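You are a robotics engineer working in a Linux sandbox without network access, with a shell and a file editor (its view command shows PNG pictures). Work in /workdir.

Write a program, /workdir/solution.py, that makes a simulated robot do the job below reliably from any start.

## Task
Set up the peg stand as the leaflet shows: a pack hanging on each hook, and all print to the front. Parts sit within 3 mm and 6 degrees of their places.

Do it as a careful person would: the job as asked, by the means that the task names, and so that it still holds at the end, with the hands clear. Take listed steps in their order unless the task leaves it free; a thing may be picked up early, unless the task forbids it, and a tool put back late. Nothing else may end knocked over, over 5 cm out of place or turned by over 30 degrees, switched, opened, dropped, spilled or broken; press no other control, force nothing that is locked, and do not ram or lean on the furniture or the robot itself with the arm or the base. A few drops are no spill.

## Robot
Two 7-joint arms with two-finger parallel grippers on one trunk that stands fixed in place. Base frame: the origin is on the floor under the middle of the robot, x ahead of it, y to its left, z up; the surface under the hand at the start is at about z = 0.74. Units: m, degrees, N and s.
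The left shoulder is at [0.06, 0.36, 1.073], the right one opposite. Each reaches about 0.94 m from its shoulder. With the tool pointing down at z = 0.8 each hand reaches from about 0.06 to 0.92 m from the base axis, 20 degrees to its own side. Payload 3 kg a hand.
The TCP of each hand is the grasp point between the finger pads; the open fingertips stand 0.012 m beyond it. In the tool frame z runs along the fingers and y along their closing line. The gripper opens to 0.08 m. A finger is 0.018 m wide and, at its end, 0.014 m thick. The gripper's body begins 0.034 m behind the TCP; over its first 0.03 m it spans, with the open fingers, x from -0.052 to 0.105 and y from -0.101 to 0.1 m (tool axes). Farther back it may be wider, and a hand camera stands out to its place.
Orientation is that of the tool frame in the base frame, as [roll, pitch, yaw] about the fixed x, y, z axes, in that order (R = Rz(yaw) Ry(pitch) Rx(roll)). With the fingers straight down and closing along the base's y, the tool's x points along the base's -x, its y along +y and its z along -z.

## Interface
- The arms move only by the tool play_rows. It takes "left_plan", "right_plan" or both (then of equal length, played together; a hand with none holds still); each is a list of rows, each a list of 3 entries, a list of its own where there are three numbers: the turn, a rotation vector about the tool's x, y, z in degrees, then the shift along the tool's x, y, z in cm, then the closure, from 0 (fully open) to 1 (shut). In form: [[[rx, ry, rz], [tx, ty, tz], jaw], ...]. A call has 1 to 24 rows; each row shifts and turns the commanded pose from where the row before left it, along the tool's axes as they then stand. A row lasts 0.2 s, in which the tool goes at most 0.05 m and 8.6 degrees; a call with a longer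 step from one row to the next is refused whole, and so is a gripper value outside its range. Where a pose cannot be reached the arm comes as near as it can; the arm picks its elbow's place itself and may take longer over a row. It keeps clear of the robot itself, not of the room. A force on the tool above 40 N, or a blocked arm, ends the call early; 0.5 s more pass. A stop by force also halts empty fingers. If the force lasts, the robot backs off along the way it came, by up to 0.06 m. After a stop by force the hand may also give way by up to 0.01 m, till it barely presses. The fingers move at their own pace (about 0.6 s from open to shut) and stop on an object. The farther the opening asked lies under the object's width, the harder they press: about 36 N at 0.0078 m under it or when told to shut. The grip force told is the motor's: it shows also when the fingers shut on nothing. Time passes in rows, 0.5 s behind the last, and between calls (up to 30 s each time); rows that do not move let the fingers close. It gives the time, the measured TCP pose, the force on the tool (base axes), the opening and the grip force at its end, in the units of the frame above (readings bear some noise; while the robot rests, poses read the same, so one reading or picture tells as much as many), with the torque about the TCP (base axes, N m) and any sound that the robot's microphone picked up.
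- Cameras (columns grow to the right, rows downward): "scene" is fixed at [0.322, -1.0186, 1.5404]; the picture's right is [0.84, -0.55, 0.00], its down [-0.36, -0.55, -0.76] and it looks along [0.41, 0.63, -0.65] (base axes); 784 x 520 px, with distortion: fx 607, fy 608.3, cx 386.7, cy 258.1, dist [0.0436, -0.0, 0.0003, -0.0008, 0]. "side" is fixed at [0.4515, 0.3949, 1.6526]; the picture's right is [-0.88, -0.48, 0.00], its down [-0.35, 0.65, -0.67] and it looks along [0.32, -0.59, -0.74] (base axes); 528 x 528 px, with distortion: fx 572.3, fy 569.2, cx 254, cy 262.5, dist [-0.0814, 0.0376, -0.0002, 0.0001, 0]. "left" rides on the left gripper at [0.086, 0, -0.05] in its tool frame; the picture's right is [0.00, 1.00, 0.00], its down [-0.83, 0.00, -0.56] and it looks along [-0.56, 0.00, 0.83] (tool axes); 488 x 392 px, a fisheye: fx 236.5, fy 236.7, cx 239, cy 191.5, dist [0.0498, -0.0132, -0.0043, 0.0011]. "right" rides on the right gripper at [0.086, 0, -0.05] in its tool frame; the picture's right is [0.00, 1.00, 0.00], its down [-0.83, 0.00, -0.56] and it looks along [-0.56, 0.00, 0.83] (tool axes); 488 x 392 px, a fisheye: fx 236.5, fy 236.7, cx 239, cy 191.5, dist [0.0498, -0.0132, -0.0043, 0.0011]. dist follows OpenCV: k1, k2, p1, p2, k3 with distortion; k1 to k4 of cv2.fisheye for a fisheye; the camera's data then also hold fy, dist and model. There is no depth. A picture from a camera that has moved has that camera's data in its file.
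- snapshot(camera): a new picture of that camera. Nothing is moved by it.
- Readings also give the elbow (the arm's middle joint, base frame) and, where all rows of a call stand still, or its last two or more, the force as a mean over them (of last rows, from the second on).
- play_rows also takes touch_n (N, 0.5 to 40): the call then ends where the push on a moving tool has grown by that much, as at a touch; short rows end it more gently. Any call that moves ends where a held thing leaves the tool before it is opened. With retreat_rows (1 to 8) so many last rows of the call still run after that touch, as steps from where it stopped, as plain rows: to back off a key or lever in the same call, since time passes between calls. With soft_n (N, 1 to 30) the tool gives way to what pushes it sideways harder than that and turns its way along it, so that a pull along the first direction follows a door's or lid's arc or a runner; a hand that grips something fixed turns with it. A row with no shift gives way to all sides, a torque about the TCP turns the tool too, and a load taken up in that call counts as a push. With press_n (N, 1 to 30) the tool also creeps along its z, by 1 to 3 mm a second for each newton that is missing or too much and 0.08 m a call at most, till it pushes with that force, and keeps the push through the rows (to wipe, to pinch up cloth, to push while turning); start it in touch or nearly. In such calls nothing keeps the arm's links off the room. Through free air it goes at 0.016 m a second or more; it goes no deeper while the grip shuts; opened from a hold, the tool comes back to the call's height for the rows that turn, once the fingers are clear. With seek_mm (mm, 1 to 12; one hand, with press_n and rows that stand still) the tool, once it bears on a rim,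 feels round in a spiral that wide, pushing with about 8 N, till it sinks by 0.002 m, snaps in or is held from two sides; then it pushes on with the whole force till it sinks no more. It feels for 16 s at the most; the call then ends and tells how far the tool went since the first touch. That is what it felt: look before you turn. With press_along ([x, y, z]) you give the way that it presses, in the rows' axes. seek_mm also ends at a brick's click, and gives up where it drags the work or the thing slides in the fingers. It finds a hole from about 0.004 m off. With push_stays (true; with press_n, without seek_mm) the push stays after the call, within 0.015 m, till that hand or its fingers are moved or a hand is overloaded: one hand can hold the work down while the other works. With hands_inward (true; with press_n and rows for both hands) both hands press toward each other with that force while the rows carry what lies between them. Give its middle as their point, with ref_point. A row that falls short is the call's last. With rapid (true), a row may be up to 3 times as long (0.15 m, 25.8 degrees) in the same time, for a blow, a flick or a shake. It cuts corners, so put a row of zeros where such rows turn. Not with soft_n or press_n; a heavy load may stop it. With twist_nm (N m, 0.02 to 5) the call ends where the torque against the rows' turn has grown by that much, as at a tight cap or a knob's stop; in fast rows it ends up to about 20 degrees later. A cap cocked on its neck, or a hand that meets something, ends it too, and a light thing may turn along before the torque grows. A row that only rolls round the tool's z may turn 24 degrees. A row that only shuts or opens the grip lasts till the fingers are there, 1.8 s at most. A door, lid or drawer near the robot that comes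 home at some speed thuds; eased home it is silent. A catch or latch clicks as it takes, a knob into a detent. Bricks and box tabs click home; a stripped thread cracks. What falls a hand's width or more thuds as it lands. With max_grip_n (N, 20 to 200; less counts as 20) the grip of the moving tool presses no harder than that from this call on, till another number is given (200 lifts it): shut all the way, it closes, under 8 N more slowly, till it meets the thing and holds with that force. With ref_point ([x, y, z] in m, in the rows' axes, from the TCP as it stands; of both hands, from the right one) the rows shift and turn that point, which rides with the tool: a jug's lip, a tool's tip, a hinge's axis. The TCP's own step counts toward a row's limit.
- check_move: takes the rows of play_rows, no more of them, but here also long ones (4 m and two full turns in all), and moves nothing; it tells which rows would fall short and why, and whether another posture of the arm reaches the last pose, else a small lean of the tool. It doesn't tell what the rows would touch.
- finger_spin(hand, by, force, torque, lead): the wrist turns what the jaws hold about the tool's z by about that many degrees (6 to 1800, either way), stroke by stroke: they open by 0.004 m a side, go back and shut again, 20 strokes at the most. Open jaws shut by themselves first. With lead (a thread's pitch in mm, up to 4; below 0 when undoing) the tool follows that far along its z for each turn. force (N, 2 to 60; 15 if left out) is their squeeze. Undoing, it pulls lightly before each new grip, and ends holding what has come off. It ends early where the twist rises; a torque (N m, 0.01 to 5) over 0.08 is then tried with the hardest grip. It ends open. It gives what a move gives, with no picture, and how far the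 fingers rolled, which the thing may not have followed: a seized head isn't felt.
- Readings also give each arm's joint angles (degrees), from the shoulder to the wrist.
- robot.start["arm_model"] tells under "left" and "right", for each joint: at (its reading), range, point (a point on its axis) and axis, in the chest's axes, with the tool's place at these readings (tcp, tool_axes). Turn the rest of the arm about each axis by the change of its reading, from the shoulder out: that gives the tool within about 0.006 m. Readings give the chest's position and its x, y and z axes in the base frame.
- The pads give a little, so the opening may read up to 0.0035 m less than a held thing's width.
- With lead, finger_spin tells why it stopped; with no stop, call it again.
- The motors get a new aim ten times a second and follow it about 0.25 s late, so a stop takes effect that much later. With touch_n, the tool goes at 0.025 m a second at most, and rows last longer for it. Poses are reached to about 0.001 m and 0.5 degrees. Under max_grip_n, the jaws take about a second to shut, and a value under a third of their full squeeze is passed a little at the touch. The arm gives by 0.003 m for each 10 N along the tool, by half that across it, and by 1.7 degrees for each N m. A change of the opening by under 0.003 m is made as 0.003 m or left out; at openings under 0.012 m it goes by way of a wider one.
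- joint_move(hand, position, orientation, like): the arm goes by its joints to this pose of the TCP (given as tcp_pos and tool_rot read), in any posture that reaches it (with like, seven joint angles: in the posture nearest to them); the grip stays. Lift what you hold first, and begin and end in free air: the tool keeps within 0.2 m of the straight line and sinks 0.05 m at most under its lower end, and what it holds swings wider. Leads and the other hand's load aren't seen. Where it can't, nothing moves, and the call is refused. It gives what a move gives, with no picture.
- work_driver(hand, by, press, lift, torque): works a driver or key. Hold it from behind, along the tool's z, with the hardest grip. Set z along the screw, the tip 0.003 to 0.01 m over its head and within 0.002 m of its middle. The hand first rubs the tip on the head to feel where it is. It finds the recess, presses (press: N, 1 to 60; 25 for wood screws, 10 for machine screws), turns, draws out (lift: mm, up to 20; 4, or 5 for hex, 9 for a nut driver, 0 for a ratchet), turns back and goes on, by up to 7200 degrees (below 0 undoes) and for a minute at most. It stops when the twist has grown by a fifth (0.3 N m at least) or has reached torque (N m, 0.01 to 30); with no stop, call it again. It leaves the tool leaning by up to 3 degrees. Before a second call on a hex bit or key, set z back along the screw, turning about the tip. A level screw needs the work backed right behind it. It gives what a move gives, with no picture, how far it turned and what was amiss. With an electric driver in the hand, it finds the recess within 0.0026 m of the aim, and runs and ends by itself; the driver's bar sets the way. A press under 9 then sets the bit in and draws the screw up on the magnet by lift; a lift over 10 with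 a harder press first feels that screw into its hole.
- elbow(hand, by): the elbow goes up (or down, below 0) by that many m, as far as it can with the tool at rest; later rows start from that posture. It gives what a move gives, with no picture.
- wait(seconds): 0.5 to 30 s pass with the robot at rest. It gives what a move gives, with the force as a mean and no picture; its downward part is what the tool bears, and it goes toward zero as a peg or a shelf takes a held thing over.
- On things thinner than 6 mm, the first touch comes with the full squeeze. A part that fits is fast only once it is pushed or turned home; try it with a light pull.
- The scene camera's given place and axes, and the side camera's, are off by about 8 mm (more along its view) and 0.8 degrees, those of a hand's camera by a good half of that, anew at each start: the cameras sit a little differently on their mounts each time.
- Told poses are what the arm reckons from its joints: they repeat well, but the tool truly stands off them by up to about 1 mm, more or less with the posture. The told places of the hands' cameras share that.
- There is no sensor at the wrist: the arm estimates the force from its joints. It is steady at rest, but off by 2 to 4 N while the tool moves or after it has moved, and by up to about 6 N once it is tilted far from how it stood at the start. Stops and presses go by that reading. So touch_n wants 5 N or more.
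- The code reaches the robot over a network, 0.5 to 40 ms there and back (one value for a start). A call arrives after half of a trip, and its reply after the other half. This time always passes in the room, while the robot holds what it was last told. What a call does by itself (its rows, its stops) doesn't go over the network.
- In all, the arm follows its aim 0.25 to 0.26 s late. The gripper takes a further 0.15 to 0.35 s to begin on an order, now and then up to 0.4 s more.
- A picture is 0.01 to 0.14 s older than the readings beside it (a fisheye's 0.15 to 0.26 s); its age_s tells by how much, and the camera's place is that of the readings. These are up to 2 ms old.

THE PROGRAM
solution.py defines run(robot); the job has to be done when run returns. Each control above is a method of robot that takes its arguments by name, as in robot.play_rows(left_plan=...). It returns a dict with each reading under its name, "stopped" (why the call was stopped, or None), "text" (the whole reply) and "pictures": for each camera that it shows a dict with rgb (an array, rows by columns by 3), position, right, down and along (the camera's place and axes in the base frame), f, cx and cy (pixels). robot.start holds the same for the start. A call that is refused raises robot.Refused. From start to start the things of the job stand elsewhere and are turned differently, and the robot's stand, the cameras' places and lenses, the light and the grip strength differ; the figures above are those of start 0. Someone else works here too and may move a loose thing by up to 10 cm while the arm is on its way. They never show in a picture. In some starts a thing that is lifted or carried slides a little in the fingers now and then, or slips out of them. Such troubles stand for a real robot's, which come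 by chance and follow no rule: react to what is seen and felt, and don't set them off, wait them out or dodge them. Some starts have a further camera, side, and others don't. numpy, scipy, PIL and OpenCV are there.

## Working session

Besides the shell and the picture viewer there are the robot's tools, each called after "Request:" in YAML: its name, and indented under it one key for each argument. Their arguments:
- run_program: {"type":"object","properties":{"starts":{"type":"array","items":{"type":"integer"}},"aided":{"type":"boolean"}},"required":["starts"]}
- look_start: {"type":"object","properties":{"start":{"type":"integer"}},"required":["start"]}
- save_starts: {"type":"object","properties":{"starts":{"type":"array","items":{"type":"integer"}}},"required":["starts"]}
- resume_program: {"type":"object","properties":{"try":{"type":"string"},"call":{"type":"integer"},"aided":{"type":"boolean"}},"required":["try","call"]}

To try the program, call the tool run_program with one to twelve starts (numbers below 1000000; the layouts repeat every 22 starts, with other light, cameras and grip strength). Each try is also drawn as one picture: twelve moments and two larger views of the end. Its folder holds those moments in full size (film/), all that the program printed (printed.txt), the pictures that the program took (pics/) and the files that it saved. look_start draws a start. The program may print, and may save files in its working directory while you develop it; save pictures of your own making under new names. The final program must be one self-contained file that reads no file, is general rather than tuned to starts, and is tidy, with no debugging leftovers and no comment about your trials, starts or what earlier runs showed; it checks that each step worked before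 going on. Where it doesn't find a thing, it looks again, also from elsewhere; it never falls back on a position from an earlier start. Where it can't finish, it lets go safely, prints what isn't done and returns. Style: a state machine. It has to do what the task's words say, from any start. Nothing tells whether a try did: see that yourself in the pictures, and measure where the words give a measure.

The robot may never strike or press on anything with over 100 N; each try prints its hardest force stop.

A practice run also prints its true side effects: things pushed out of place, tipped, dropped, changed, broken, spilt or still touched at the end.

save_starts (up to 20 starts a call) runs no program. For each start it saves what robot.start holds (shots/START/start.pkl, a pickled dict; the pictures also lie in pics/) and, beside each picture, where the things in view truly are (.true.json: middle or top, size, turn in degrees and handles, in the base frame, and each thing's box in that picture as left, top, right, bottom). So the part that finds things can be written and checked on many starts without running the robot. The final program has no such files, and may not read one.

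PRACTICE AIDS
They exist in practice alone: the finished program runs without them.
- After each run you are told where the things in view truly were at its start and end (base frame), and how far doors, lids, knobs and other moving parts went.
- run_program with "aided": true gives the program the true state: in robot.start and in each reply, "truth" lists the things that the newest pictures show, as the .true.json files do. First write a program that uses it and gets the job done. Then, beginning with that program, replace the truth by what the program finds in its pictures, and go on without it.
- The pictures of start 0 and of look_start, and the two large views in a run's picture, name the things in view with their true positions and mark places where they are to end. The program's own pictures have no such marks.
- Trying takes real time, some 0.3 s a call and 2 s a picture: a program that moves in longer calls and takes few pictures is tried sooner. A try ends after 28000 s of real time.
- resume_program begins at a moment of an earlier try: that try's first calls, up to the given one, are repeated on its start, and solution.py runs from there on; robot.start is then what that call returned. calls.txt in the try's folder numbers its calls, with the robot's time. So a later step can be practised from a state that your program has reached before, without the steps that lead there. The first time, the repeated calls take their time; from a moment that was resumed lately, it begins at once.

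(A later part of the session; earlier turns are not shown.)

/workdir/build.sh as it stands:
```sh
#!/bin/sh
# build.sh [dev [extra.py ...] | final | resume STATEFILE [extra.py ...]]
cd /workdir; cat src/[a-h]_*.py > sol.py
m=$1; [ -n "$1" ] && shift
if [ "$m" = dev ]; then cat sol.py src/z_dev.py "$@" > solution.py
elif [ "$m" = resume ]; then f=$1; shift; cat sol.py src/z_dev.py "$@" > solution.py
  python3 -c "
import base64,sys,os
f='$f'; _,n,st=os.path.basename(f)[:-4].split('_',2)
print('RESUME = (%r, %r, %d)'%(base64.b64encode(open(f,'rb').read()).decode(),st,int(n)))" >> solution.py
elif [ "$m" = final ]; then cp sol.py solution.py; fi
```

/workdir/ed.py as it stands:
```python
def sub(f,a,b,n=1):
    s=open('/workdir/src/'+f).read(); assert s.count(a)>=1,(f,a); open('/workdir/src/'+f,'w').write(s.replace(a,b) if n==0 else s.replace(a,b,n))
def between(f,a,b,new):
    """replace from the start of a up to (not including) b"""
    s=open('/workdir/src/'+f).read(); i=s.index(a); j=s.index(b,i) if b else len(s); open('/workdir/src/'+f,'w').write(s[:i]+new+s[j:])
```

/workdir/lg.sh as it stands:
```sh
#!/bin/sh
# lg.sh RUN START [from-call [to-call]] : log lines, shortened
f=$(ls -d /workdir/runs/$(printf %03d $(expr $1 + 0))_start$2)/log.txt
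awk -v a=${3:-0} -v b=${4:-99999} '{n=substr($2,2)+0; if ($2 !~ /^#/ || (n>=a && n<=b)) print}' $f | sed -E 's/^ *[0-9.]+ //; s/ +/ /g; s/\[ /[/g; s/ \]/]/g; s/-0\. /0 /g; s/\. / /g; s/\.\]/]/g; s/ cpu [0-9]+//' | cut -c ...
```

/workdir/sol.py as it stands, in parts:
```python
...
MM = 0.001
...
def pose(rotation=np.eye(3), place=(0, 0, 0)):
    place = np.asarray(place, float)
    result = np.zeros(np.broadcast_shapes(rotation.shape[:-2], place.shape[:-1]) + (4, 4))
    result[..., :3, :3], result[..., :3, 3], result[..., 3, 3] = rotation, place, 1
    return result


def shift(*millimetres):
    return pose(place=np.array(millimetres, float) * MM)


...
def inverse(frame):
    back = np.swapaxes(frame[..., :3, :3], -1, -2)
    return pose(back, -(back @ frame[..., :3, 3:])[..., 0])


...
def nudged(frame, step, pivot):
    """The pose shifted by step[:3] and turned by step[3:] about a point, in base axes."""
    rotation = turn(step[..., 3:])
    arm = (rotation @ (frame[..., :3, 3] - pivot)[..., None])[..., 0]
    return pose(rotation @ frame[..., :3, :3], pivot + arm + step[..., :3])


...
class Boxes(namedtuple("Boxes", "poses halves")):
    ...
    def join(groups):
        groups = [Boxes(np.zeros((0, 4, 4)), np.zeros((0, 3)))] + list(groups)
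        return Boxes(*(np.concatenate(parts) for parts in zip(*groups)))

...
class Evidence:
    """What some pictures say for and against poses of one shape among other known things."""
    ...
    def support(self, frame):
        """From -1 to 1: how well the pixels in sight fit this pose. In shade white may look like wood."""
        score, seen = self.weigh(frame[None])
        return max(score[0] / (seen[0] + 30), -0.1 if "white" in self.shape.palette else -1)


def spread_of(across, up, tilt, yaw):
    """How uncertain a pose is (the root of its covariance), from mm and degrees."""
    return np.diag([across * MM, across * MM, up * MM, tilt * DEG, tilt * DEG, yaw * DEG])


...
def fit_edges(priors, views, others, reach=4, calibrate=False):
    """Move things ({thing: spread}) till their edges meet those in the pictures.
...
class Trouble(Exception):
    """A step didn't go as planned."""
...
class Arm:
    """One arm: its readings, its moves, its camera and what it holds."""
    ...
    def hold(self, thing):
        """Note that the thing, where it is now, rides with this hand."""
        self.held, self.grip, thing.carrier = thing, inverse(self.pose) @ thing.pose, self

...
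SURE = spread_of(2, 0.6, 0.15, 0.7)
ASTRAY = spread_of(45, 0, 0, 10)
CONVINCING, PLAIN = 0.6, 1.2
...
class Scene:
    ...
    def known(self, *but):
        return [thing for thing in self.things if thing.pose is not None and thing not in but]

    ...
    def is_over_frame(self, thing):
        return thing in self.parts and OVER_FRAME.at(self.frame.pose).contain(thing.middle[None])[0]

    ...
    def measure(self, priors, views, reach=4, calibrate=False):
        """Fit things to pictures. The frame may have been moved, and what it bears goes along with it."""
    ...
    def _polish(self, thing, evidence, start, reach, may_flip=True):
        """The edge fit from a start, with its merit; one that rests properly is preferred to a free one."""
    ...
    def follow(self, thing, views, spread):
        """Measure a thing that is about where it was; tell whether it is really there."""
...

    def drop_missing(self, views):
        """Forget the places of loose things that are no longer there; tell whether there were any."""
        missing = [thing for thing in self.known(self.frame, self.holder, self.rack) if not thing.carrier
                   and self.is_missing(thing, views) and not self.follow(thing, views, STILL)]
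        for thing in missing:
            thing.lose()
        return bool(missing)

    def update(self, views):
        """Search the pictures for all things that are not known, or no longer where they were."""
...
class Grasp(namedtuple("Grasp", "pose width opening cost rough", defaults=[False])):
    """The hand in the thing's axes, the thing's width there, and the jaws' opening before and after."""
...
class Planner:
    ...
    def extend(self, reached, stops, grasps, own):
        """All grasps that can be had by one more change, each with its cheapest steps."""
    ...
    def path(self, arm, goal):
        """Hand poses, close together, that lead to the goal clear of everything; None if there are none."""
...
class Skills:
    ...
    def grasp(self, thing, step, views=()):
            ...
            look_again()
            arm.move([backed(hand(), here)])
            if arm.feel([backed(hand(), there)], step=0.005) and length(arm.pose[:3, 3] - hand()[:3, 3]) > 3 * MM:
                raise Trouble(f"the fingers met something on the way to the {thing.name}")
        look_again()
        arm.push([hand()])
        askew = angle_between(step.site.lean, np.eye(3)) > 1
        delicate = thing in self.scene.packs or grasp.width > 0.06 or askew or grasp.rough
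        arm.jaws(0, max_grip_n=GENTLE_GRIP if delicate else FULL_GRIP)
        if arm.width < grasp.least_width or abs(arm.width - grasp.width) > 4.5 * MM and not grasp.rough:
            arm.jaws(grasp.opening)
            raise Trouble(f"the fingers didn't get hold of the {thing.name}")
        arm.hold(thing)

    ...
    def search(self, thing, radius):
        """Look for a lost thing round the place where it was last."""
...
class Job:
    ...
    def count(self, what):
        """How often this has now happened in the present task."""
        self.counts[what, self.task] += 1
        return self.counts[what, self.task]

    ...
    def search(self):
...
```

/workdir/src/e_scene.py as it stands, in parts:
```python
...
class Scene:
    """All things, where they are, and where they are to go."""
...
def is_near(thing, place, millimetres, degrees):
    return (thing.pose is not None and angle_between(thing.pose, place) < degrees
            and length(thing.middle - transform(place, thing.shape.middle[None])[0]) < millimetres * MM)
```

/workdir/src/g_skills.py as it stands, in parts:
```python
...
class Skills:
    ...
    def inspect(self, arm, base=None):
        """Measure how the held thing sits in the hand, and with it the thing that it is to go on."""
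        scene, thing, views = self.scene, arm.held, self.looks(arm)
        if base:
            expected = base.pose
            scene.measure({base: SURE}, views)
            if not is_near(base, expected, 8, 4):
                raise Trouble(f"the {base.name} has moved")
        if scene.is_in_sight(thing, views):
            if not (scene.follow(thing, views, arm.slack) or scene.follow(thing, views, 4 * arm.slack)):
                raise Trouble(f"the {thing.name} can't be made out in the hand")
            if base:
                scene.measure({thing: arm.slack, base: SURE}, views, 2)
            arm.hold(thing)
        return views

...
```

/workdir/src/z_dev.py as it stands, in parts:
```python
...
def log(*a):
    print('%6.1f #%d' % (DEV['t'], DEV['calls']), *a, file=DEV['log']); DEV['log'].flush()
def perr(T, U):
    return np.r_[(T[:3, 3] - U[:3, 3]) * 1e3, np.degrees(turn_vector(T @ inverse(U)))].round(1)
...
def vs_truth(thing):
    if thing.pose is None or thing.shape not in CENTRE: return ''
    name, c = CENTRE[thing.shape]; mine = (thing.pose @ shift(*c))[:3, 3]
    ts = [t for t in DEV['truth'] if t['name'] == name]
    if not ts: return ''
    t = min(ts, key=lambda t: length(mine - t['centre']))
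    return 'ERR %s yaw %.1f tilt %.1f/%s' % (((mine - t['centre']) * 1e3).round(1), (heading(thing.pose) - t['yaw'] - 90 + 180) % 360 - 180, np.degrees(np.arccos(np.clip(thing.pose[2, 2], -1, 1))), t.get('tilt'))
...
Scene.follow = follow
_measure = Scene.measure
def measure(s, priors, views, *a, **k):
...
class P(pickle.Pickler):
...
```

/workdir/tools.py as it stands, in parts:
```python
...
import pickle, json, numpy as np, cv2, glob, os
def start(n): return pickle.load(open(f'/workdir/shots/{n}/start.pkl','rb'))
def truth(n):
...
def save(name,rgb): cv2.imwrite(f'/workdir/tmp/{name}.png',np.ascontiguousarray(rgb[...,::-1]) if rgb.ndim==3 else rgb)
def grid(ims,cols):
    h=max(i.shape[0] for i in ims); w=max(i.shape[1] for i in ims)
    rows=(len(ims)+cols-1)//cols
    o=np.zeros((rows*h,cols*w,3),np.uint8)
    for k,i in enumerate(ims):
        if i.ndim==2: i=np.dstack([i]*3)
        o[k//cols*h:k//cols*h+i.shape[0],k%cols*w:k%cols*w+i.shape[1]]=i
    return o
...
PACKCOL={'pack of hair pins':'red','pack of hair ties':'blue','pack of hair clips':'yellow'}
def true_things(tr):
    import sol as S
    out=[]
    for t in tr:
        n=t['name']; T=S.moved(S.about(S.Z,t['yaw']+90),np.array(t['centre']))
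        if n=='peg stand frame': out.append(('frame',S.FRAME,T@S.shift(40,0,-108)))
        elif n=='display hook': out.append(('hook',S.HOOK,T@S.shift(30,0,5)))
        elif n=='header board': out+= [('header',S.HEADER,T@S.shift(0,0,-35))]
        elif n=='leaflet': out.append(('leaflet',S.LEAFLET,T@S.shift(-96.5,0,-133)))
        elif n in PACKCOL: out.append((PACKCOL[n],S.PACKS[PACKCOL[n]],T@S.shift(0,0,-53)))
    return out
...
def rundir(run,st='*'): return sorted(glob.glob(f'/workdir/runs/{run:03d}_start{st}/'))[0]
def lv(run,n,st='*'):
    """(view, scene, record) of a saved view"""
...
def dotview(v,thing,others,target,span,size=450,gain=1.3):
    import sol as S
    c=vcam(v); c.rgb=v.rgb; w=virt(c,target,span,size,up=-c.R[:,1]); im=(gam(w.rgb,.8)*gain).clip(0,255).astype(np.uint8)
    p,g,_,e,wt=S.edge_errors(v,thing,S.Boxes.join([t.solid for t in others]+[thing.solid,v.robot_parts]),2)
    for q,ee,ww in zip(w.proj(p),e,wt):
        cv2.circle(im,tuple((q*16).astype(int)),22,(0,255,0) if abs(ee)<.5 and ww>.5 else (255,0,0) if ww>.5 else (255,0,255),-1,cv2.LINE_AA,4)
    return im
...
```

```bash
cd /workdir && cat > tmp/e.py <<'EOF'
from ed import *
f='e_scene.py'
sub(f,'''    def drop_missing(''','''    def track(self, thing, views, base=None):
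        """Measure how a thing sits in the hand, and tell whether it is there. A slide has to show plainly to count."""
        evidence, slack = Evidence(thing.shape, views, self.known(thing), self.table), thing.carrier.slack
        before = thing.pose
        met = fit_edges({thing: FIRM}, views, self.known())[thing]
        firm, merit, thing.pose = thing.pose, met + evidence.support(thing.pose), before
        if not (self.follow(thing, views, slack) or self.follow(thing, views, 4 * slack)):
            return False
        met = fit_edges({thing: FIRM}, views, self.known(), 2)[thing]
        if met + evidence.support(thing.pose) < merit + MARGIN:
            thing.pose = firm
        if base:
            self.measure({thing: FIRM, base: SURE}, views, 2)
        return True

    def drop_missing(''')
sub(f,'''ASTRAY =''','''FIRM = spread_of(0.5, 0.5, 0.4, 0.4)
MARGIN = 0.06
ASTRAY =''')
EOF
python3 tmp/e.py; ./build.sh; cat > t_hold.py <<'EOF'
"""replay in-hand measurements: t_hold.py MODE[,MODE] RUN:ST ... (MODE old | margin/firm-mm); env V=1, KIND"""
import sys,re; sys.path.insert(0,'/workdir')
from tools import *
import sol as S
CEN={'hook':('display hook',(-30,0,-5)),'header':('header board',(0,0,35))}; CEN.update({c+' pack':(n,(0,0,53)) for n,c in PACKCOL.items()})
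KIND=os.environ.get('KIND',''); V=os.environ.get('V')
def episodes(run,st):
    L=open(rundir(run,st)+'log.txt').readlines(); ep=[]; state=''
    for i,l in enumerate(L):
        w=l.split()
        if len(w)>2 and w[2].isupper() and w[2] not in('TROUBLE','LOST','STOP','INJECT','SHORT'): state=w[2]
        if 'max_grip_n' in l or 'LOST' in l or state=='CHECK':
            if ep: yield ep
            ep=[]
        m=re.search(r'follow (\w+(?: pack)?) (\[[^]]*\])',l)
        if m and state in('PUT','RECOVER') and KIND in m.group(1):
            ns=eval(m.group(2))
            if len(ns)<3 and (not ep or ep[-1][1]!=ns): ep.append((m.group(1),ns,i+1<len(L) and 'measure '+m.group(1) in L[i+1]))
    if ep: yield ep
def replay(run,st,ep,modes):
    grips={}; out={m:[] for m in modes}
    for name,ns,base in ep:
        vs=[lv(run,n,st) for n in ns]; views=[v[0] for v in vs]; sc,d=vs[0][1:]
        held=[t for t,h in zip(sc.things,d['held']) if h and t.name==name]
        if not held or not d['grasp']: continue
        th=held[0]; poses=[t.pose for t in sc.things]; tn,c=CEN[name]
        tr=[np.array(t['centre']) for v in vs for t in v[2]['truth'] if t['name']==tn]
        for mode in modes:
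            for t,p in zip(sc.things,poses): t.pose=p
            a=S.Arm.__new__(S.Arm); a.pose=d['hand']; a.grasp=S.Grasp(*d['grasp']); a.held=th; th.carrier=a
            a.grip=grips.setdefault(mode,S.inverse(a.pose)@th.pose); th.pose=a.pose@a.grip
            b=sc.frame if base and sc.is_over_frame(th) else None
            if b: sc.measure({b:S.SURE},views)
            if mode=='old':
                if (sc.follow(th,views,a.slack) or sc.follow(th,views,4*a.slack)) and b: sc.measure({th:a.slack,b:S.SURE},views,2)
            elif mode!='none':
                mg,fm=map(float,mode.split('/')); S.MARGIN=mg; S.FIRM=S.spread_of(fm,fm,.8*fm,.8*fm); sc.track(th,views,b)
            a.hold(th); grips[mode]=a.grip; mine=(th.pose@S.shift(*c))[:3,3]
            e=min([(mine-t)*1e3 for t in tr] or [np.full(3,99.)],key=np.linalg.norm)
            if np.linalg.norm(e)<40: out[mode].append(e)
    return out
modes=sys.argv[1].split(','); tot={}
for a in sys.argv[2:]:
    run,st=a.split(':'); run=int(run)
    for ep in episodes(run,st):
        o=replay(run,st,ep,modes)
        if not all(len(v) for v in o.values()): continue
        mx={m:np.linalg.norm(v,axis=1).max() for m,v in o.items()}
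        if V or max(v for m,v in mx.items())>3.5: print(a,ep[0][0],ep[0][1],len(ep),' | '.join('%s %s'%(m,np.linalg.norm(v,axis=1).round(0).astype(int)) for m,v in o.items()),flush=True)
        for m,v in o.items(): tot.setdefault((ep[0][0].split()[-1],m),[]).extend(v)
for k,v in sorted(tot.items()): v=np.array(v); n=np.linalg.norm(v,axis=1); print(k,len(v),'rms',np.sqrt((v**2).mean(0)).round(2),'p90 %.1f max %.1f'%(np.percentile(n,90),n.max()))
EOF
time (python3 t_hold.py none,old,0.06/0.5 21:39 21:34 17:17 17:7 > tmp/f1.txt 2>&1 & python3 t_hold.py none,old,0.06/0.5 18:19 21:37 17:8 17:5 17:12 17:15 > tmp/f2.txt 2>&1; wait); cut -c1-200 tmp/f1.txt tmp/f2.txt
```

```text
21:39 hook [40, 41] 10 none [1 1 1 1 1 1 2 2 3 3] | old [ 2  2  1  1  7 15 13  5  4  3] | 0.06/0.5 [1 2 1 1 1 1 1 2 2 2]
21:39 hook [67, 68] 5 none [5 5 5 5 6] | old [3 2 2 2 3] | 0.06/0.5 [3 3 3 2 3]
21:39 hook [82, 83] 10 none [1 1 1 1 1 1 1 2 4 5] | old [ 2  2  3  2  6  8 15 13 11 12] | 0.06/0.5 [1 1 1 3 3 4 4 3 5 5]
21:39 hook [112, 113] 1 none [4] | old [4] | 0.06/0.5 [4]
21:39 hook [152, 153] 10 none [ 3  3  3  3  2  1  4  8 13 20] | old [2 2 3 2 2 2 3 3 4 7] | 0.06/0.5 [3 3 3 3 3 2 3 3 4 7]
21:39 hook [177, 178] 7 none [7 7 7 7 7 7 7] | old [4 2 2 1 2 3 2] | 0.06/0.5 [2 3 2 2 3 3 2]
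21:34 hook [38, 39] 10 none [1 1 1 1 1 1 1 1 1 1] | old [2 2 3 3 3 4 4 4 3 4] | 0.06/0.5 [2 2 3 3 3 3 3 3 3 3]
17:17 hook [35] 5 none [1 1 2 2 1] | old [3 5 7 8 9] | 0.06/0.5 [1 2 4 4 4]
17:7 header [76, 77] 16 none [19 19 19 21 24 27 31 37 40] | old [1 1 1 2 3 2 3 4 2 3 4 2 2 1 1 1] | 0.06/0.5 [1 1 2 2 2 2 2 2 1 2 1 2 2 1 1 1]
17:7 header [114, 115] 7 none [13 13 13 13 13 13] | old [2 1 6 5 5 5] | 0.06/0.5 [2 1 2 2 2 2]
('header', '0.06/0.5') 32 rms [1.29 0.77 0.86] p90 2.3 max 2.9
('header', 'none') 25 rms [ 0.78 14.89  9.47] p90 29.7 max 39.8
('header', 'old') 32 rms [1.17 2.13 1.1 ] p90 4.6 max 5.7
('hook', '0.06/0.5') 89 rms [1.35 0.9  1.94] p90 3.7 max 6.6
('hook', 'none') 89 rms [2.   0.85 3.25] p90 6.8 max 20.2
('hook', 'old') 89 rms [1.27 0.73 4.37] p90 7.4 max 14.6
('pack', '0.06/0.5') 41 rms [0.85 1.01 0.59] p90 2.0 max 2.6
('pack', 'none') 41 rms [0.7  0.78 0.77] p90 1.8 max 1.9
('pack', 'old') 41 rms [0.89 0.96 0.63] p90 2.0 max 2.7
18:19 hook [65] 24 none [1 1 1 2 1 1 1 2 1 1 1 1 1 1 1 1 1 1 1 1 2 1 1 1] | old [2 2 2 2 5 5 6 5 6 6 6 6 5 5 4 4 2 3 4 5 5 5 6 7] | 0.06/0.5 [2 1 1 1 1 2 2 2 3 3 3 3 3 3 3 3 2 3 3 3 3 4 5 5]
21:37 red pack [123, 124] 2 none [5 5] | old [10  0] | 0.06/0.5 [10  0]
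17:8 hook [12, 13] 4 none [5 5 6 6] | old [1 2 1 2] | 0.06/0.5 [1 2 1 2]
17:8 hook [46, 47] 7 none [3 3 3 3 3 4 4] | old [1 0 1 1 1 1 1] | 0.06/0.5 [2 2 1 1 0 1 1]
17:15 hook [28] 6 none [5 5 6 5 6 4] | old [7 6 2 2 2 1] | 0.06/0.5 [3 3 2 2 2 1]
('header', '0.06/0.5') 6 rms [0.64 0.71 1.38] p90 2.3 max 2.7
('header', 'none') 6 rms [0.6  1.33 2.36] p90 3.4 max 3.4
('header', 'old') 6 rms [0.61 0.59 0.83] p90 1.5 max 1.6
('hook', '0.06/0.5') 119 rms [0.9  0.78 1.54] p90 2.9 max 4.7
('hook', 'none') 119 rms [0.43 0.92 2.  ] p90 3.4 max 5.7
('hook', 'old') 119 rms [0.75 0.97 2.4 ] p90 5.2 max 6.7
('pack', '0.06/0.5') 29 rms [0.58 0.83 1.86] p90 1.5 max 9.9
('pack', 'none') 29 rms [1.18 0.94 0.92] p90 1.7 max 5.4
('pack', 'old') 29 rms [0.61 0.82 1.9 ] p90 1.5 max 10.2
real	2m22.919s
user	4m9.720s
sys	0m3.010s
```

```bash
cd /workdir && time (KIND=hook python3 t_hold.py 0.06/0.3,0.1/0.3,0.1/0.15 21:39 21:34 17:17 17:7 17:4 17:13 > tmp/f1.txt 2>&1 & KIND=hook python3 t_hold.py 0.06/0.3,0.1/0.3,0.1/0.15 18:19 21:37 17:8 17:5 17:12 17:15 > tmp/f2.txt 2>&1; wait); cut -c1-220 tmp/f1.txt tmp/f2.txt
```

```text
21:39 hook [40, 41] 10 0.06/0.3 [2 2 2 2 7 7 6 6 5 5] | 0.1/0.3 [1 1 2 1 1 2 1 2 2 2] | 0.1/0.15 [1 1 5 5 5 5 4 4 3 3]
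21:39 hook [67, 68] 5 0.06/0.3 [3 3 3 3 4] | 0.1/0.3 [3 3 3 3 4] | 0.1/0.15 [3 3 3 3 4]
21:39 hook [82, 83] 10 0.06/0.3 [2 2 2 2 2 3 3 2 5 3] | 0.1/0.3 [1 1 1 3 3 4 4 8 7 5] | 0.1/0.15 [1 1 1 5 5 5 5 4 6 4]
21:39 hook [112, 113] 1 0.06/0.3 [4] | 0.1/0.3 [4] | 0.1/0.15 [4]
21:39 hook [152, 153] 10 0.06/0.3 [3 3 3 3 3 2 3 3 4 7] | 0.1/0.3 [3 3 3 3 3 2 3 3 4 7] | 0.1/0.15 [3 3 3 3 3 2 2 2 3 5]
21:39 hook [177, 178] 7 0.06/0.3 [4 4 3 3 4 3 3] | 0.1/0.3 [4 4 3 3 4 3 3] | 0.1/0.15 [7 2 1 1 2 2 2]
17:13 hook [69, 70] 6 0.06/0.3 [4 3 1 1 2 1] | 0.1/0.3 [4 3 3 2 2 1] | 0.1/0.15 [4 4 1 1 2 1]
('hook', '0.06/0.3') 121 rms [1.19 0.74 2.23] p90 3.7 max 7.0
('hook', '0.1/0.15') 121 rms [1.04 0.79 2.23] p90 4.2 max 7.2
('hook', '0.1/0.3') 121 rms [1.18 0.77 2.02] p90 3.5 max 7.8
17:15 hook [28] 6 0.06/0.3 [3 3 3 2 3 2] | 0.1/0.3 [3 3 3 2 3 2] | 0.1/0.15 [6 6 6 6 3 2]
('hook', '0.06/0.3') 119 rms [0.88 0.68 1.24] p90 2.4 max 3.5
('hook', '0.1/0.15') 119 rms [0.81 0.76 1.6 ] p90 2.6 max 6.5
('hook', '0.1/0.3') 119 rms [0.88 0.68 1.23] p90 2.4 max 3.5
real	3m1.573s
user	5m25.937s
sys	0m4.382s
```

```bash
cd /workdir && cat > tmp/e.py <<'EOF'
from ed import *
f='e_scene.py'
sub(f,'''        if met + evidence.support(thing.pose) < merit + MARGIN:
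''','''        has_risen = thing.pose[2, 3] > firm[2, 3] + MM
        if met + evidence.support(thing.pose) < merit + MARGIN + 0.15 * has_risen:
''')
EOF
python3 tmp/e.py; ./build.sh; time (python3 t_hold.py 0.06/0.35 21:39 21:34 17:17 17:7 17:4 17:13 > tmp/f1.txt 2>&1 & python3 t_hold.py 0.06/0.35 18:19 21:37 17:8 17:5 17:12 17:15 21:35 > tmp/f2.txt 2>&1; wait); cut -c1-220 tmp/f1.txt tmp/f2.txt; cat > tmp/v.py <<'EOF'
import sys; sys.path.insert(0,'/workdir')
from tools import *
import sol as S
ims=[]
for n in (123,124,125,126):
    v,sc,d=lv(21,n,37)
    h=[t for t,hd in zip(sc.things,d['held']) if hd][0]
    ims.append(dotview(v,h,[sc.frame],h.middle,.2,330,1.2))
save('a',grid(ims,4))
EOF
python3 tmp/v.py; ./lg.sh 21 37 460 494 | cut -c1-160
```

```text
21:39 hook [67, 68] 5 0.06/0.35 [3 3 3 3 4]
21:39 hook [82, 83] 10 0.06/0.35 [1 1 1 3 3 4 3 3 3 3]
21:39 hook [112, 113] 1 0.06/0.35 [4]
21:39 hook [152, 153] 10 0.06/0.35 [3 3 3 3 3 2 3 3 6 3]
21:39 hook [177, 178] 7 0.06/0.35 [4 4 3 3 3 3 3]
17:17 hook [35] 5 0.06/0.35 [1 1 3 3 5]
17:7 header [76, 77] 16 0.06/0.35 [1 1 1 2 2 2 3 4 2 3 4 5 2 1 2 2]
17:13 hook [69, 70] 6 0.06/0.35 [4 2 1 1 2 1]
('header', '0.06/0.35') 39 rms [1.16 1.37 1.1 ] p90 2.9 max 4.8
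('hook', '0.06/0.35') 121 rms [1.14 0.8  1.84] p90 3.3 max 5.9
('pack', '0.06/0.35') 63 rms [0.85 1.01 0.59] p90 2.0 max 2.6
21:37 red pack [123, 124] 2 0.06/0.35 [10  0]
('header', '0.06/0.35') 6 rms [0.62 0.81 1.67] p90 2.7 max 3.0
('hook', '0.06/0.35') 132 rms [0.89 0.73 1.21] p90 2.3 max 3.5
('pack', '0.06/0.35') 42 rms [0.56 0.81 1.63] p90 1.5 max 10.0
#460 follow red pack [118, 119] True [1.95] moved [-0.7 -1.1 -1.3 -0.2 0.2 0.1] ERR [-0.4 1.3 0.6] yaw -28.6 tilt 89.6/90
#460 CHOOSE ('red pack', 0)
#460 PLAN ('red pack', 0)
#460 route origin lean0 right y[10 0 62] from[97 0 26] cam[-3 0 10] | table (0.6000 0.1300 0.7400)[0 0 150] right y[-5 0 82] from[-26 0 97] cam[10 0 3] | prong 
#460 PICK ('red pack', 0)
#466 follow red pack [120] True [1.96] moved [0 0 0.8 -0.2 -0.3 0] ERR [-0.4 1.3 1.4] yaw 19.7 tilt 89.6/90
#470 follow red pack [121, 120] True [1.8] moved [-0.1 0 0.1 0 0.1 0] ERR [-0.6 1.3 1.6] yaw 8.6 tilt 89.6/90
#474 follow red pack [122, 121, 120] True [1.76] moved [0 0.1 0.1 0.2 0 0] ERR [-0.5 1.4 1.5] yaw 1.8 tilt 89.7/90
#476 jaws right 0 {'max_grip_n': 20} -> 0.0446 F [-0.6 -0.2 -0.8]
#477 PLAN ('red pack', 0)
#477 route table (0.6000 0.1300 0.7400)[0 0 150] right y[-5 0 82] from[-26 0 97] cam[10 0 3] | prong lean0 right 
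#477 PUT ('red pack', 0)
#483 follow red pack [123, 124] True [0.5, 1.22] moved [13.4 -8 10.5 -7.3 -12.6 -0] ERR [-2.3 2 9.8] yaw -0.2 tilt 14.4/14
#485 feel right True left [0.6 -0.5 11.3 0 -0.3 0] F [-2 -1.1 -1.5]
#485 TROUBLE the red pack came down on something
#485 RECOVER ('red pack', 0)
#490 follow red pack [125, 126] True [2.11] moved [0.2 -0.1 -9.8 0.2 0.1 0.3] ERR [-0.1 0.1 0.1] yaw 0.3 tilt 0.3/0
#490 CHOOSE ('red pack', 0)
#490 PLAN ('red pack', 0)
#490 route table (0.6000 0.1300 0.7400)[0 0 -60] right y[-5 0 82] from[-26 0 97] cam[10 0 3] | prong lean0 right 
#490 PUT ('red pack', 0)
#493 STOP right stopped in row 6 (right hand): the held thing left the tool; the commanded pose is now the measured one F [0.1, -0.4, 0.0] []
#494 LOST red pack (0.6163 0.1259 0.7823)[9.1 -15.9 -41.3]
#494 TROUBLE the red pack slipped out of the fingers
#494 RECOVER ('red pack', 0)
#494 CHOOSE ('red pack', 0)
#494 SEARCH ('red pack', 0)
real	2m13.428s
user	3m43.387s
sys	0m4.201s
```

View /workdir/tmp/a.png

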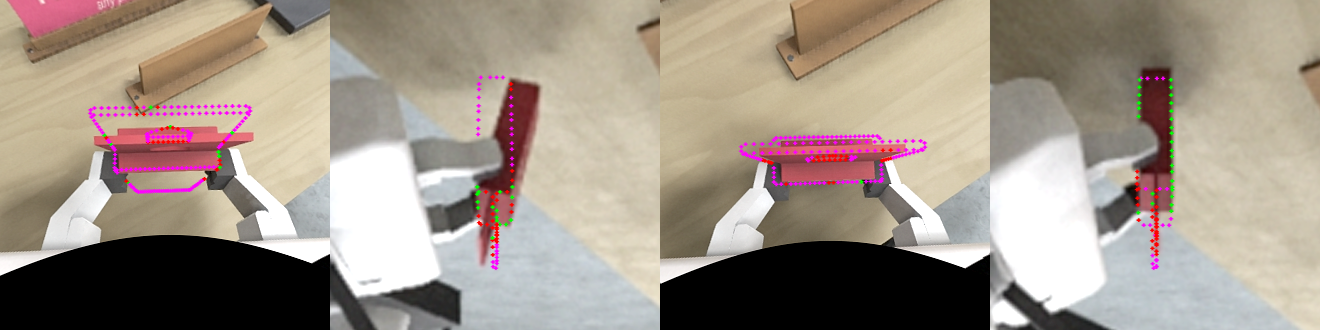

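```bash
cd /workdir && cat > tmp/e.py <<'EOF'
from ed import *
f='e_scene.py'
between(f,'''        evidence, slack = Evidence(''','''        if base:
            self.measure({thing: FIRM''','''        evidence, slack = Evidence(thing.shape, views, self.known(thing), self.table), thing.carrier.slack
        before = thing.pose

        def firm_merit(reach):
            return fit_edges({thing: FIRM}, views, self.known(), reach)[thing] + evidence.support(thing.pose)

        merit = firm_merit(4)
        unslid, thing.pose = thing.pose, before
        if not (self.follow(thing, views, slack) or self.follow(thing, views, 4 * slack)):
            return False
        if not is_near(thing, before, 4, 4):
            self.follow(thing, views, 2 * slack)
        has_risen = thing.pose[2, 3] > unslid[2, 3] + MM
        if firm_merit(2) < merit + 0.06 + 0.09 * has_risen:
            thing.pose = unslid
''')
sub(f,'''FIRM = spread_of(0.5, 0.5, 0.4, 0.4)
MARGIN = 0.06
''','''FIRM = spread_of(0.35, 0.35, 0.3, 0.3)
''')
between('g_skills.py','''            if not (scene.follow(thing, views, arm.slack) or''','''            arm.hold(thing)
        return views''','''            if not scene.track(thing, views, base):
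                raise Trouble(f"the {thing.name} can't be made out in the hand")
''')
sub('z_dev.py','''_measure = Scene.measure''','''_track = Scene.track
def track(s, thing, views, base=None):
    b = thing.pose; r = _track(s, thing, views, base)
    log('   track', thing.name, [v.n for v in views], r, 'moved', perr(thing.pose, b), vs_truth(thing)); return r
Scene.track = track
_measure = Scene.measure''')
EOF
python3 tmp/e.py; ./build.sh; KIND=red python3 t_hold.py 0.06/0.35 21:37; ./lg.sh 21 39 377 401 | cut -c1-170;  ./lg.sh 21 37 232 262 | cut -c1-170
```

```text
('pack', '0.06/0.35') 9 rms [0.52 0.8  0.39] p90 1.5 max 1.7
#377 PLAN ('hook', 0)
#377 route hand-over (0.6549 -0.0064 1.0357)[90 90 0] right y[-3 0 23] from[-77 0 64] cam[6 0 8] | bar lean0 right 
#377 HAND_OVER ('hook', 0)
#381 move right 16 (0.5184 -0.0537 1.1519)[-180 10 -160] [-0.7 1.4 1 0 0 0] q [-2 -9 34 118 3 60 11]
#385 follow hook [107, 108] True [1.04, 1.06] moved [-0.2 -0.5 3.1 -5.1 0.4 -0.4] ERR [-0.1 -5.6 1.2] yaw -2.8 tilt 84.7/94
#389 follow hook [109, 107, 108] True [1.05, 1.09] moved [0.5 0.1 -0.2 -0.8 -0.3 0.2] ERR [-0.7 -5.1 0.9] yaw 0.1 tilt 83.9/94
#393 follow hook [110, 109, 107, 108] True [1.06, 1.1] moved [0 0.2 0.2 0.6 -0.1 -0] ERR [-0.7 -5.3 1.3] yaw 1.6 tilt 84.5/94
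#397 follow hook [111, 110, 109, 107, 108] True [1.06, 1.06] moved [-0.2 -0.3 0.1 -2.9 0.3 0] ERR [-0.8 -4 0.9] yaw -1.3 tilt 81.6/94
#399 jaws right 0 {'max_grip_n': 200} -> 0.0 F [1.6 -0.1 -2.1]
#400 TROUBLE the fingers didn't get hold of the hook
#400 RECOVER ('hook', 0)
#401 feel left False left [0.1 0.1 0.4 0.1 0 -0] F [1.2 -3.6 -3.4]
#232 CHECK ('hook', 0)
#236 follow hook [63, 64] True [1.55, 1.52] moved [0 -2.5 -1 -4 1.5 -2.1] ERR [-0.3 -2.1 0.7] yaw -1.6 tilt 0.5/1
#236 CHOOSE ('hook', 0)
#236 PLAN ('hook', 0)
#236 route origin lean0 right x[0 7 20] from[0 -17 98] cam[0 10 2] | bar lean0 right 
#236 PICK ('hook', 0)
#241 follow hook [65] True [1.78, 1.77] moved [0.4 2.1 -1.2 0.6 -0.3 1.2] ERR [0.1 0.6 -0.4] yaw -0.5 tilt 0.3/1
#245 follow hook [66, 65] True [1.74, 1.74] moved [-0.3 -0.1 0.5 -0.2 0.1 -0.1] ERR [-0.1 0.4 0] yaw -0.6 tilt 0.2/1
#249 follow hook [67, 66, 65] True [1.7, 1.71] moved [-0.1 1 -0.7 -0.2 0.1 0] ERR [-0.2 1.4 -0.8] yaw -0.6 tilt 0.4/1
#251 jaws right 0 {'max_grip_n': 200} -> 0.0131 F [-1.3 0.3 1.2]
#252 TROUBLE the fingers didn't get hold of the hook
#252 RECOVER ('hook', 0)
#261 follow hook [68, 69] True [1.7] moved [-0.3 -2.6 1.1 0 -0.5 -0.6] ERR [-0.4 -0.5 0.6] yaw -0.2 tilt 0.2/0
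#261 measure hook [68, 69] met 0.83 moved [0.2 -0.2 -0.5 -0.2 -0.2 0.1] ERR [-0.2 -0.7 0.2] yaw -0.1 tilt 0.5/0
#261 measure frame [68, 69] met 0.70 moved [0.3 -0.5 -0.5 -0.1 -0.1 -0] ERR [1 -2.2 0.5] yaw 0.1 tilt 0.2/0
#261 CHOOSE ('hook', 0)
#261 PLAN ('hook', 0)
#261 route origin lean0 right x[0 -7 20] from[0 17 98] cam[0 10 -2] | bar lean0 right 
#261 PICK ('hook', 0)
```

```bash
cd /workdir && cat > tmp/v.py <<'EOF'
import sys; sys.path.insert(0,'/workdir')
from tools import *
import sol as S
vs=[lv(21,n,39) for n in (107,108,109)]; views=[v[0] for v in vs[:2]]; sc,d=vs[0][1:]
th=[t for t,h in zip(sc.things,d['held']) if h][0]
a=S.Arm.__new__(S.Arm); a.pose=d['hand']; a.grasp=S.Grasp(*d['grasp']); a.hold(th); P=th.pose
tr=min([t for t in d['truth'] if t['name']=='display hook'],key=lambda t:np.linalg.norm(t['centre']-th.middle)); print(tr['centre'],tr.get('tilt'),d['side'])
ev=S.Evidence(th.shape,views,sc.known(th),sc.table)
for ang in (-24,-16,-8,0,8,16,24):
  for dz in (0,-5):
    st=S.nudged(P,np.r_[0,0,dz*1e-3,a.pose[:3,1]*ang*S.DEG],a.pose[:3,3]); f=sc._polish(th,ev,st,4,False)
    print(ang,dz,'%.2f e%.2f'%(f.merit,f.edges_met),((f.pose@S.shift(-30,0,-5))[:3,3]-tr['centre'])*1e3,np.degrees(np.arccos(f.pose[2,2])).round(1))
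th.pose=P
save('a',grid([dotview(v[0],th,[sc.frame],P[:3,3],.13,400,1.2) for v in vs],3))
EOF
python3 tmp/v.py
```

```text
[0.654, 0.006, 1.067] 94 left
-24 0 1.11 e0.13 [  0.09 -15.65 -13.71] 111.5
-24 -5 1.26 e0.23 [ -0.02 -13.6  -20.4 ] 103.5
-16 0 1.01 e0.13 [ -0.51 -12.73  -3.12] 103.7
-16 -5 1.32 e0.27 [  0.07 -12.38 -20.66] 101.6
-8 0 1.05 e0.19 [-0.33 -9.31 -0.  ] 94.4
-8 -5 1.24 e0.24 [ -0.04  -9.09 -14.8 ] 92.5
0 0 1.04 e0.22 [-0.08 -5.56  1.21] 84.7
0 -5 1.06 e0.14 [-0.1  -6.91 -5.42] 88.5
8 0 0.95 e0.24 [ 0.4  -2.6   2.95] 79.1
8 -5 0.96 e0.20 [ 0.49 -2.92 -3.48] 79.1
16 0 1.01 e0.24 [-0.12 -1.92  3.28] 77.7
16 -5 1.01 e0.23 [-0.06 -1.78  2.65] 77.7
24 0 0.92 e0.23 [-0.11  3.2   3.2 ] 67.6
24 -5 0.85 e0.14 [-0.32  4.99  0.76] 64.1
```

View /workdir/tmp/a.png

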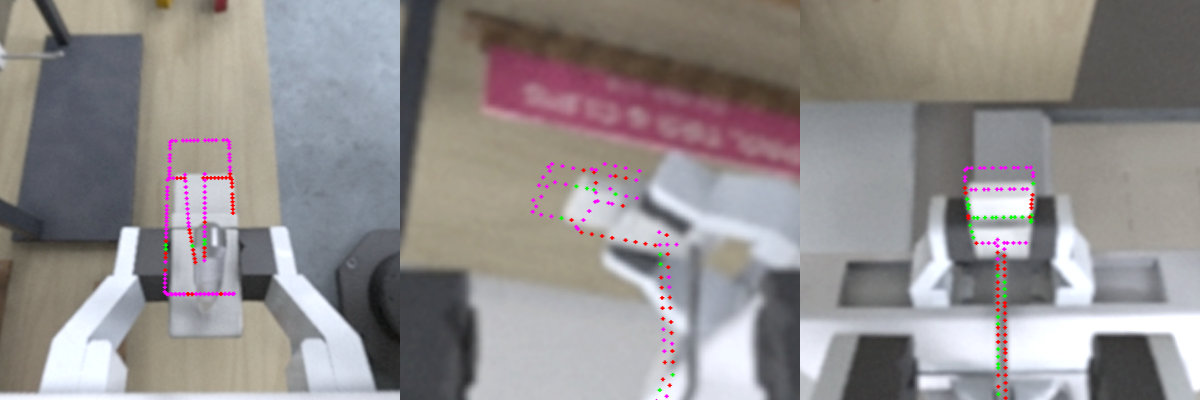

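```bash
cd /workdir && ls && wc -l src/*.py && cat build.sh && cat ed.py
```

```text
build.sh
ed.py
ev.sh
geo.py
lg.sh
old
pics
runs
shots
sm.sh
sol.py
solution.py
src
start0
t_drop.py
t_fall.py
t_fall2.py
t_fall3.py
t_find.py
t_hold.py
t_hookfit.py
t_ik.py
t_plan.py
t_shapefit.py
t_survey.py
tmp
tools.py
v1.py
   156 src/a_geometry.py
   197 src/b_shapes.py
   403 src/c_vision.py
   230 src/d_arm.py
   248 src/e_scene.py
   442 src/f_planner.py
   344 src/g_skills.py
   172 src/h_main.py
    80 src/x_base.py
    34 src/x_inject.py
    25 src/x_survey.py
    42 src/x_t1.py
    34 src/x_t2.py
    52 src/x_t3.py
    20 src/x_t4.py
    12 src/x_t5.py
   140 src/z_dev.py
  2631 total
#!/bin/sh
# build.sh [dev [extra.py ...] | final | resume STATEFILE [extra.py ...]]
cd /workdir; cat src/[a-h]_*.py > sol.py
m=$1; [ -n "$1" ] && shift
if [ "$m" = dev ]; then cat sol.py src/z_dev.py "$@" > solution.py
elif [ "$m" = resume ]; then f=$1; shift; cat sol.py src/z_dev.py "$@" > solution.py
  python3 -c "
import base64,sys,os
f='$f'; _,n,st=os.path.basename(f)[:-4].split('_',2)
print('RESUME = (%r, %r, %d)'%(base64.b64encode(open(f,'rb').read()).decode(),st,int(n)))" >> solution.py
elif [ "$m" = final ]; then cp sol.py solution.py; fi
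def sub(f,a,b,n=1):
    s=open('/workdir/src/'+f).read(); assert s.count(a)>=1,(f,a); open('/workdir/src/'+f,'w').write(s.replace(a,b) if n==0 else s.replace(a,b,n))
def between(f,a,b,new):
    """replace from the start of a up to (not including) b"""
    s=open('/workdir/src/'+f).read(); i=s.index(a); j=s.index(b,i) if b else len(s); open('/workdir/src/'+f,'w').write(s[:i]+new+s[j:])
```

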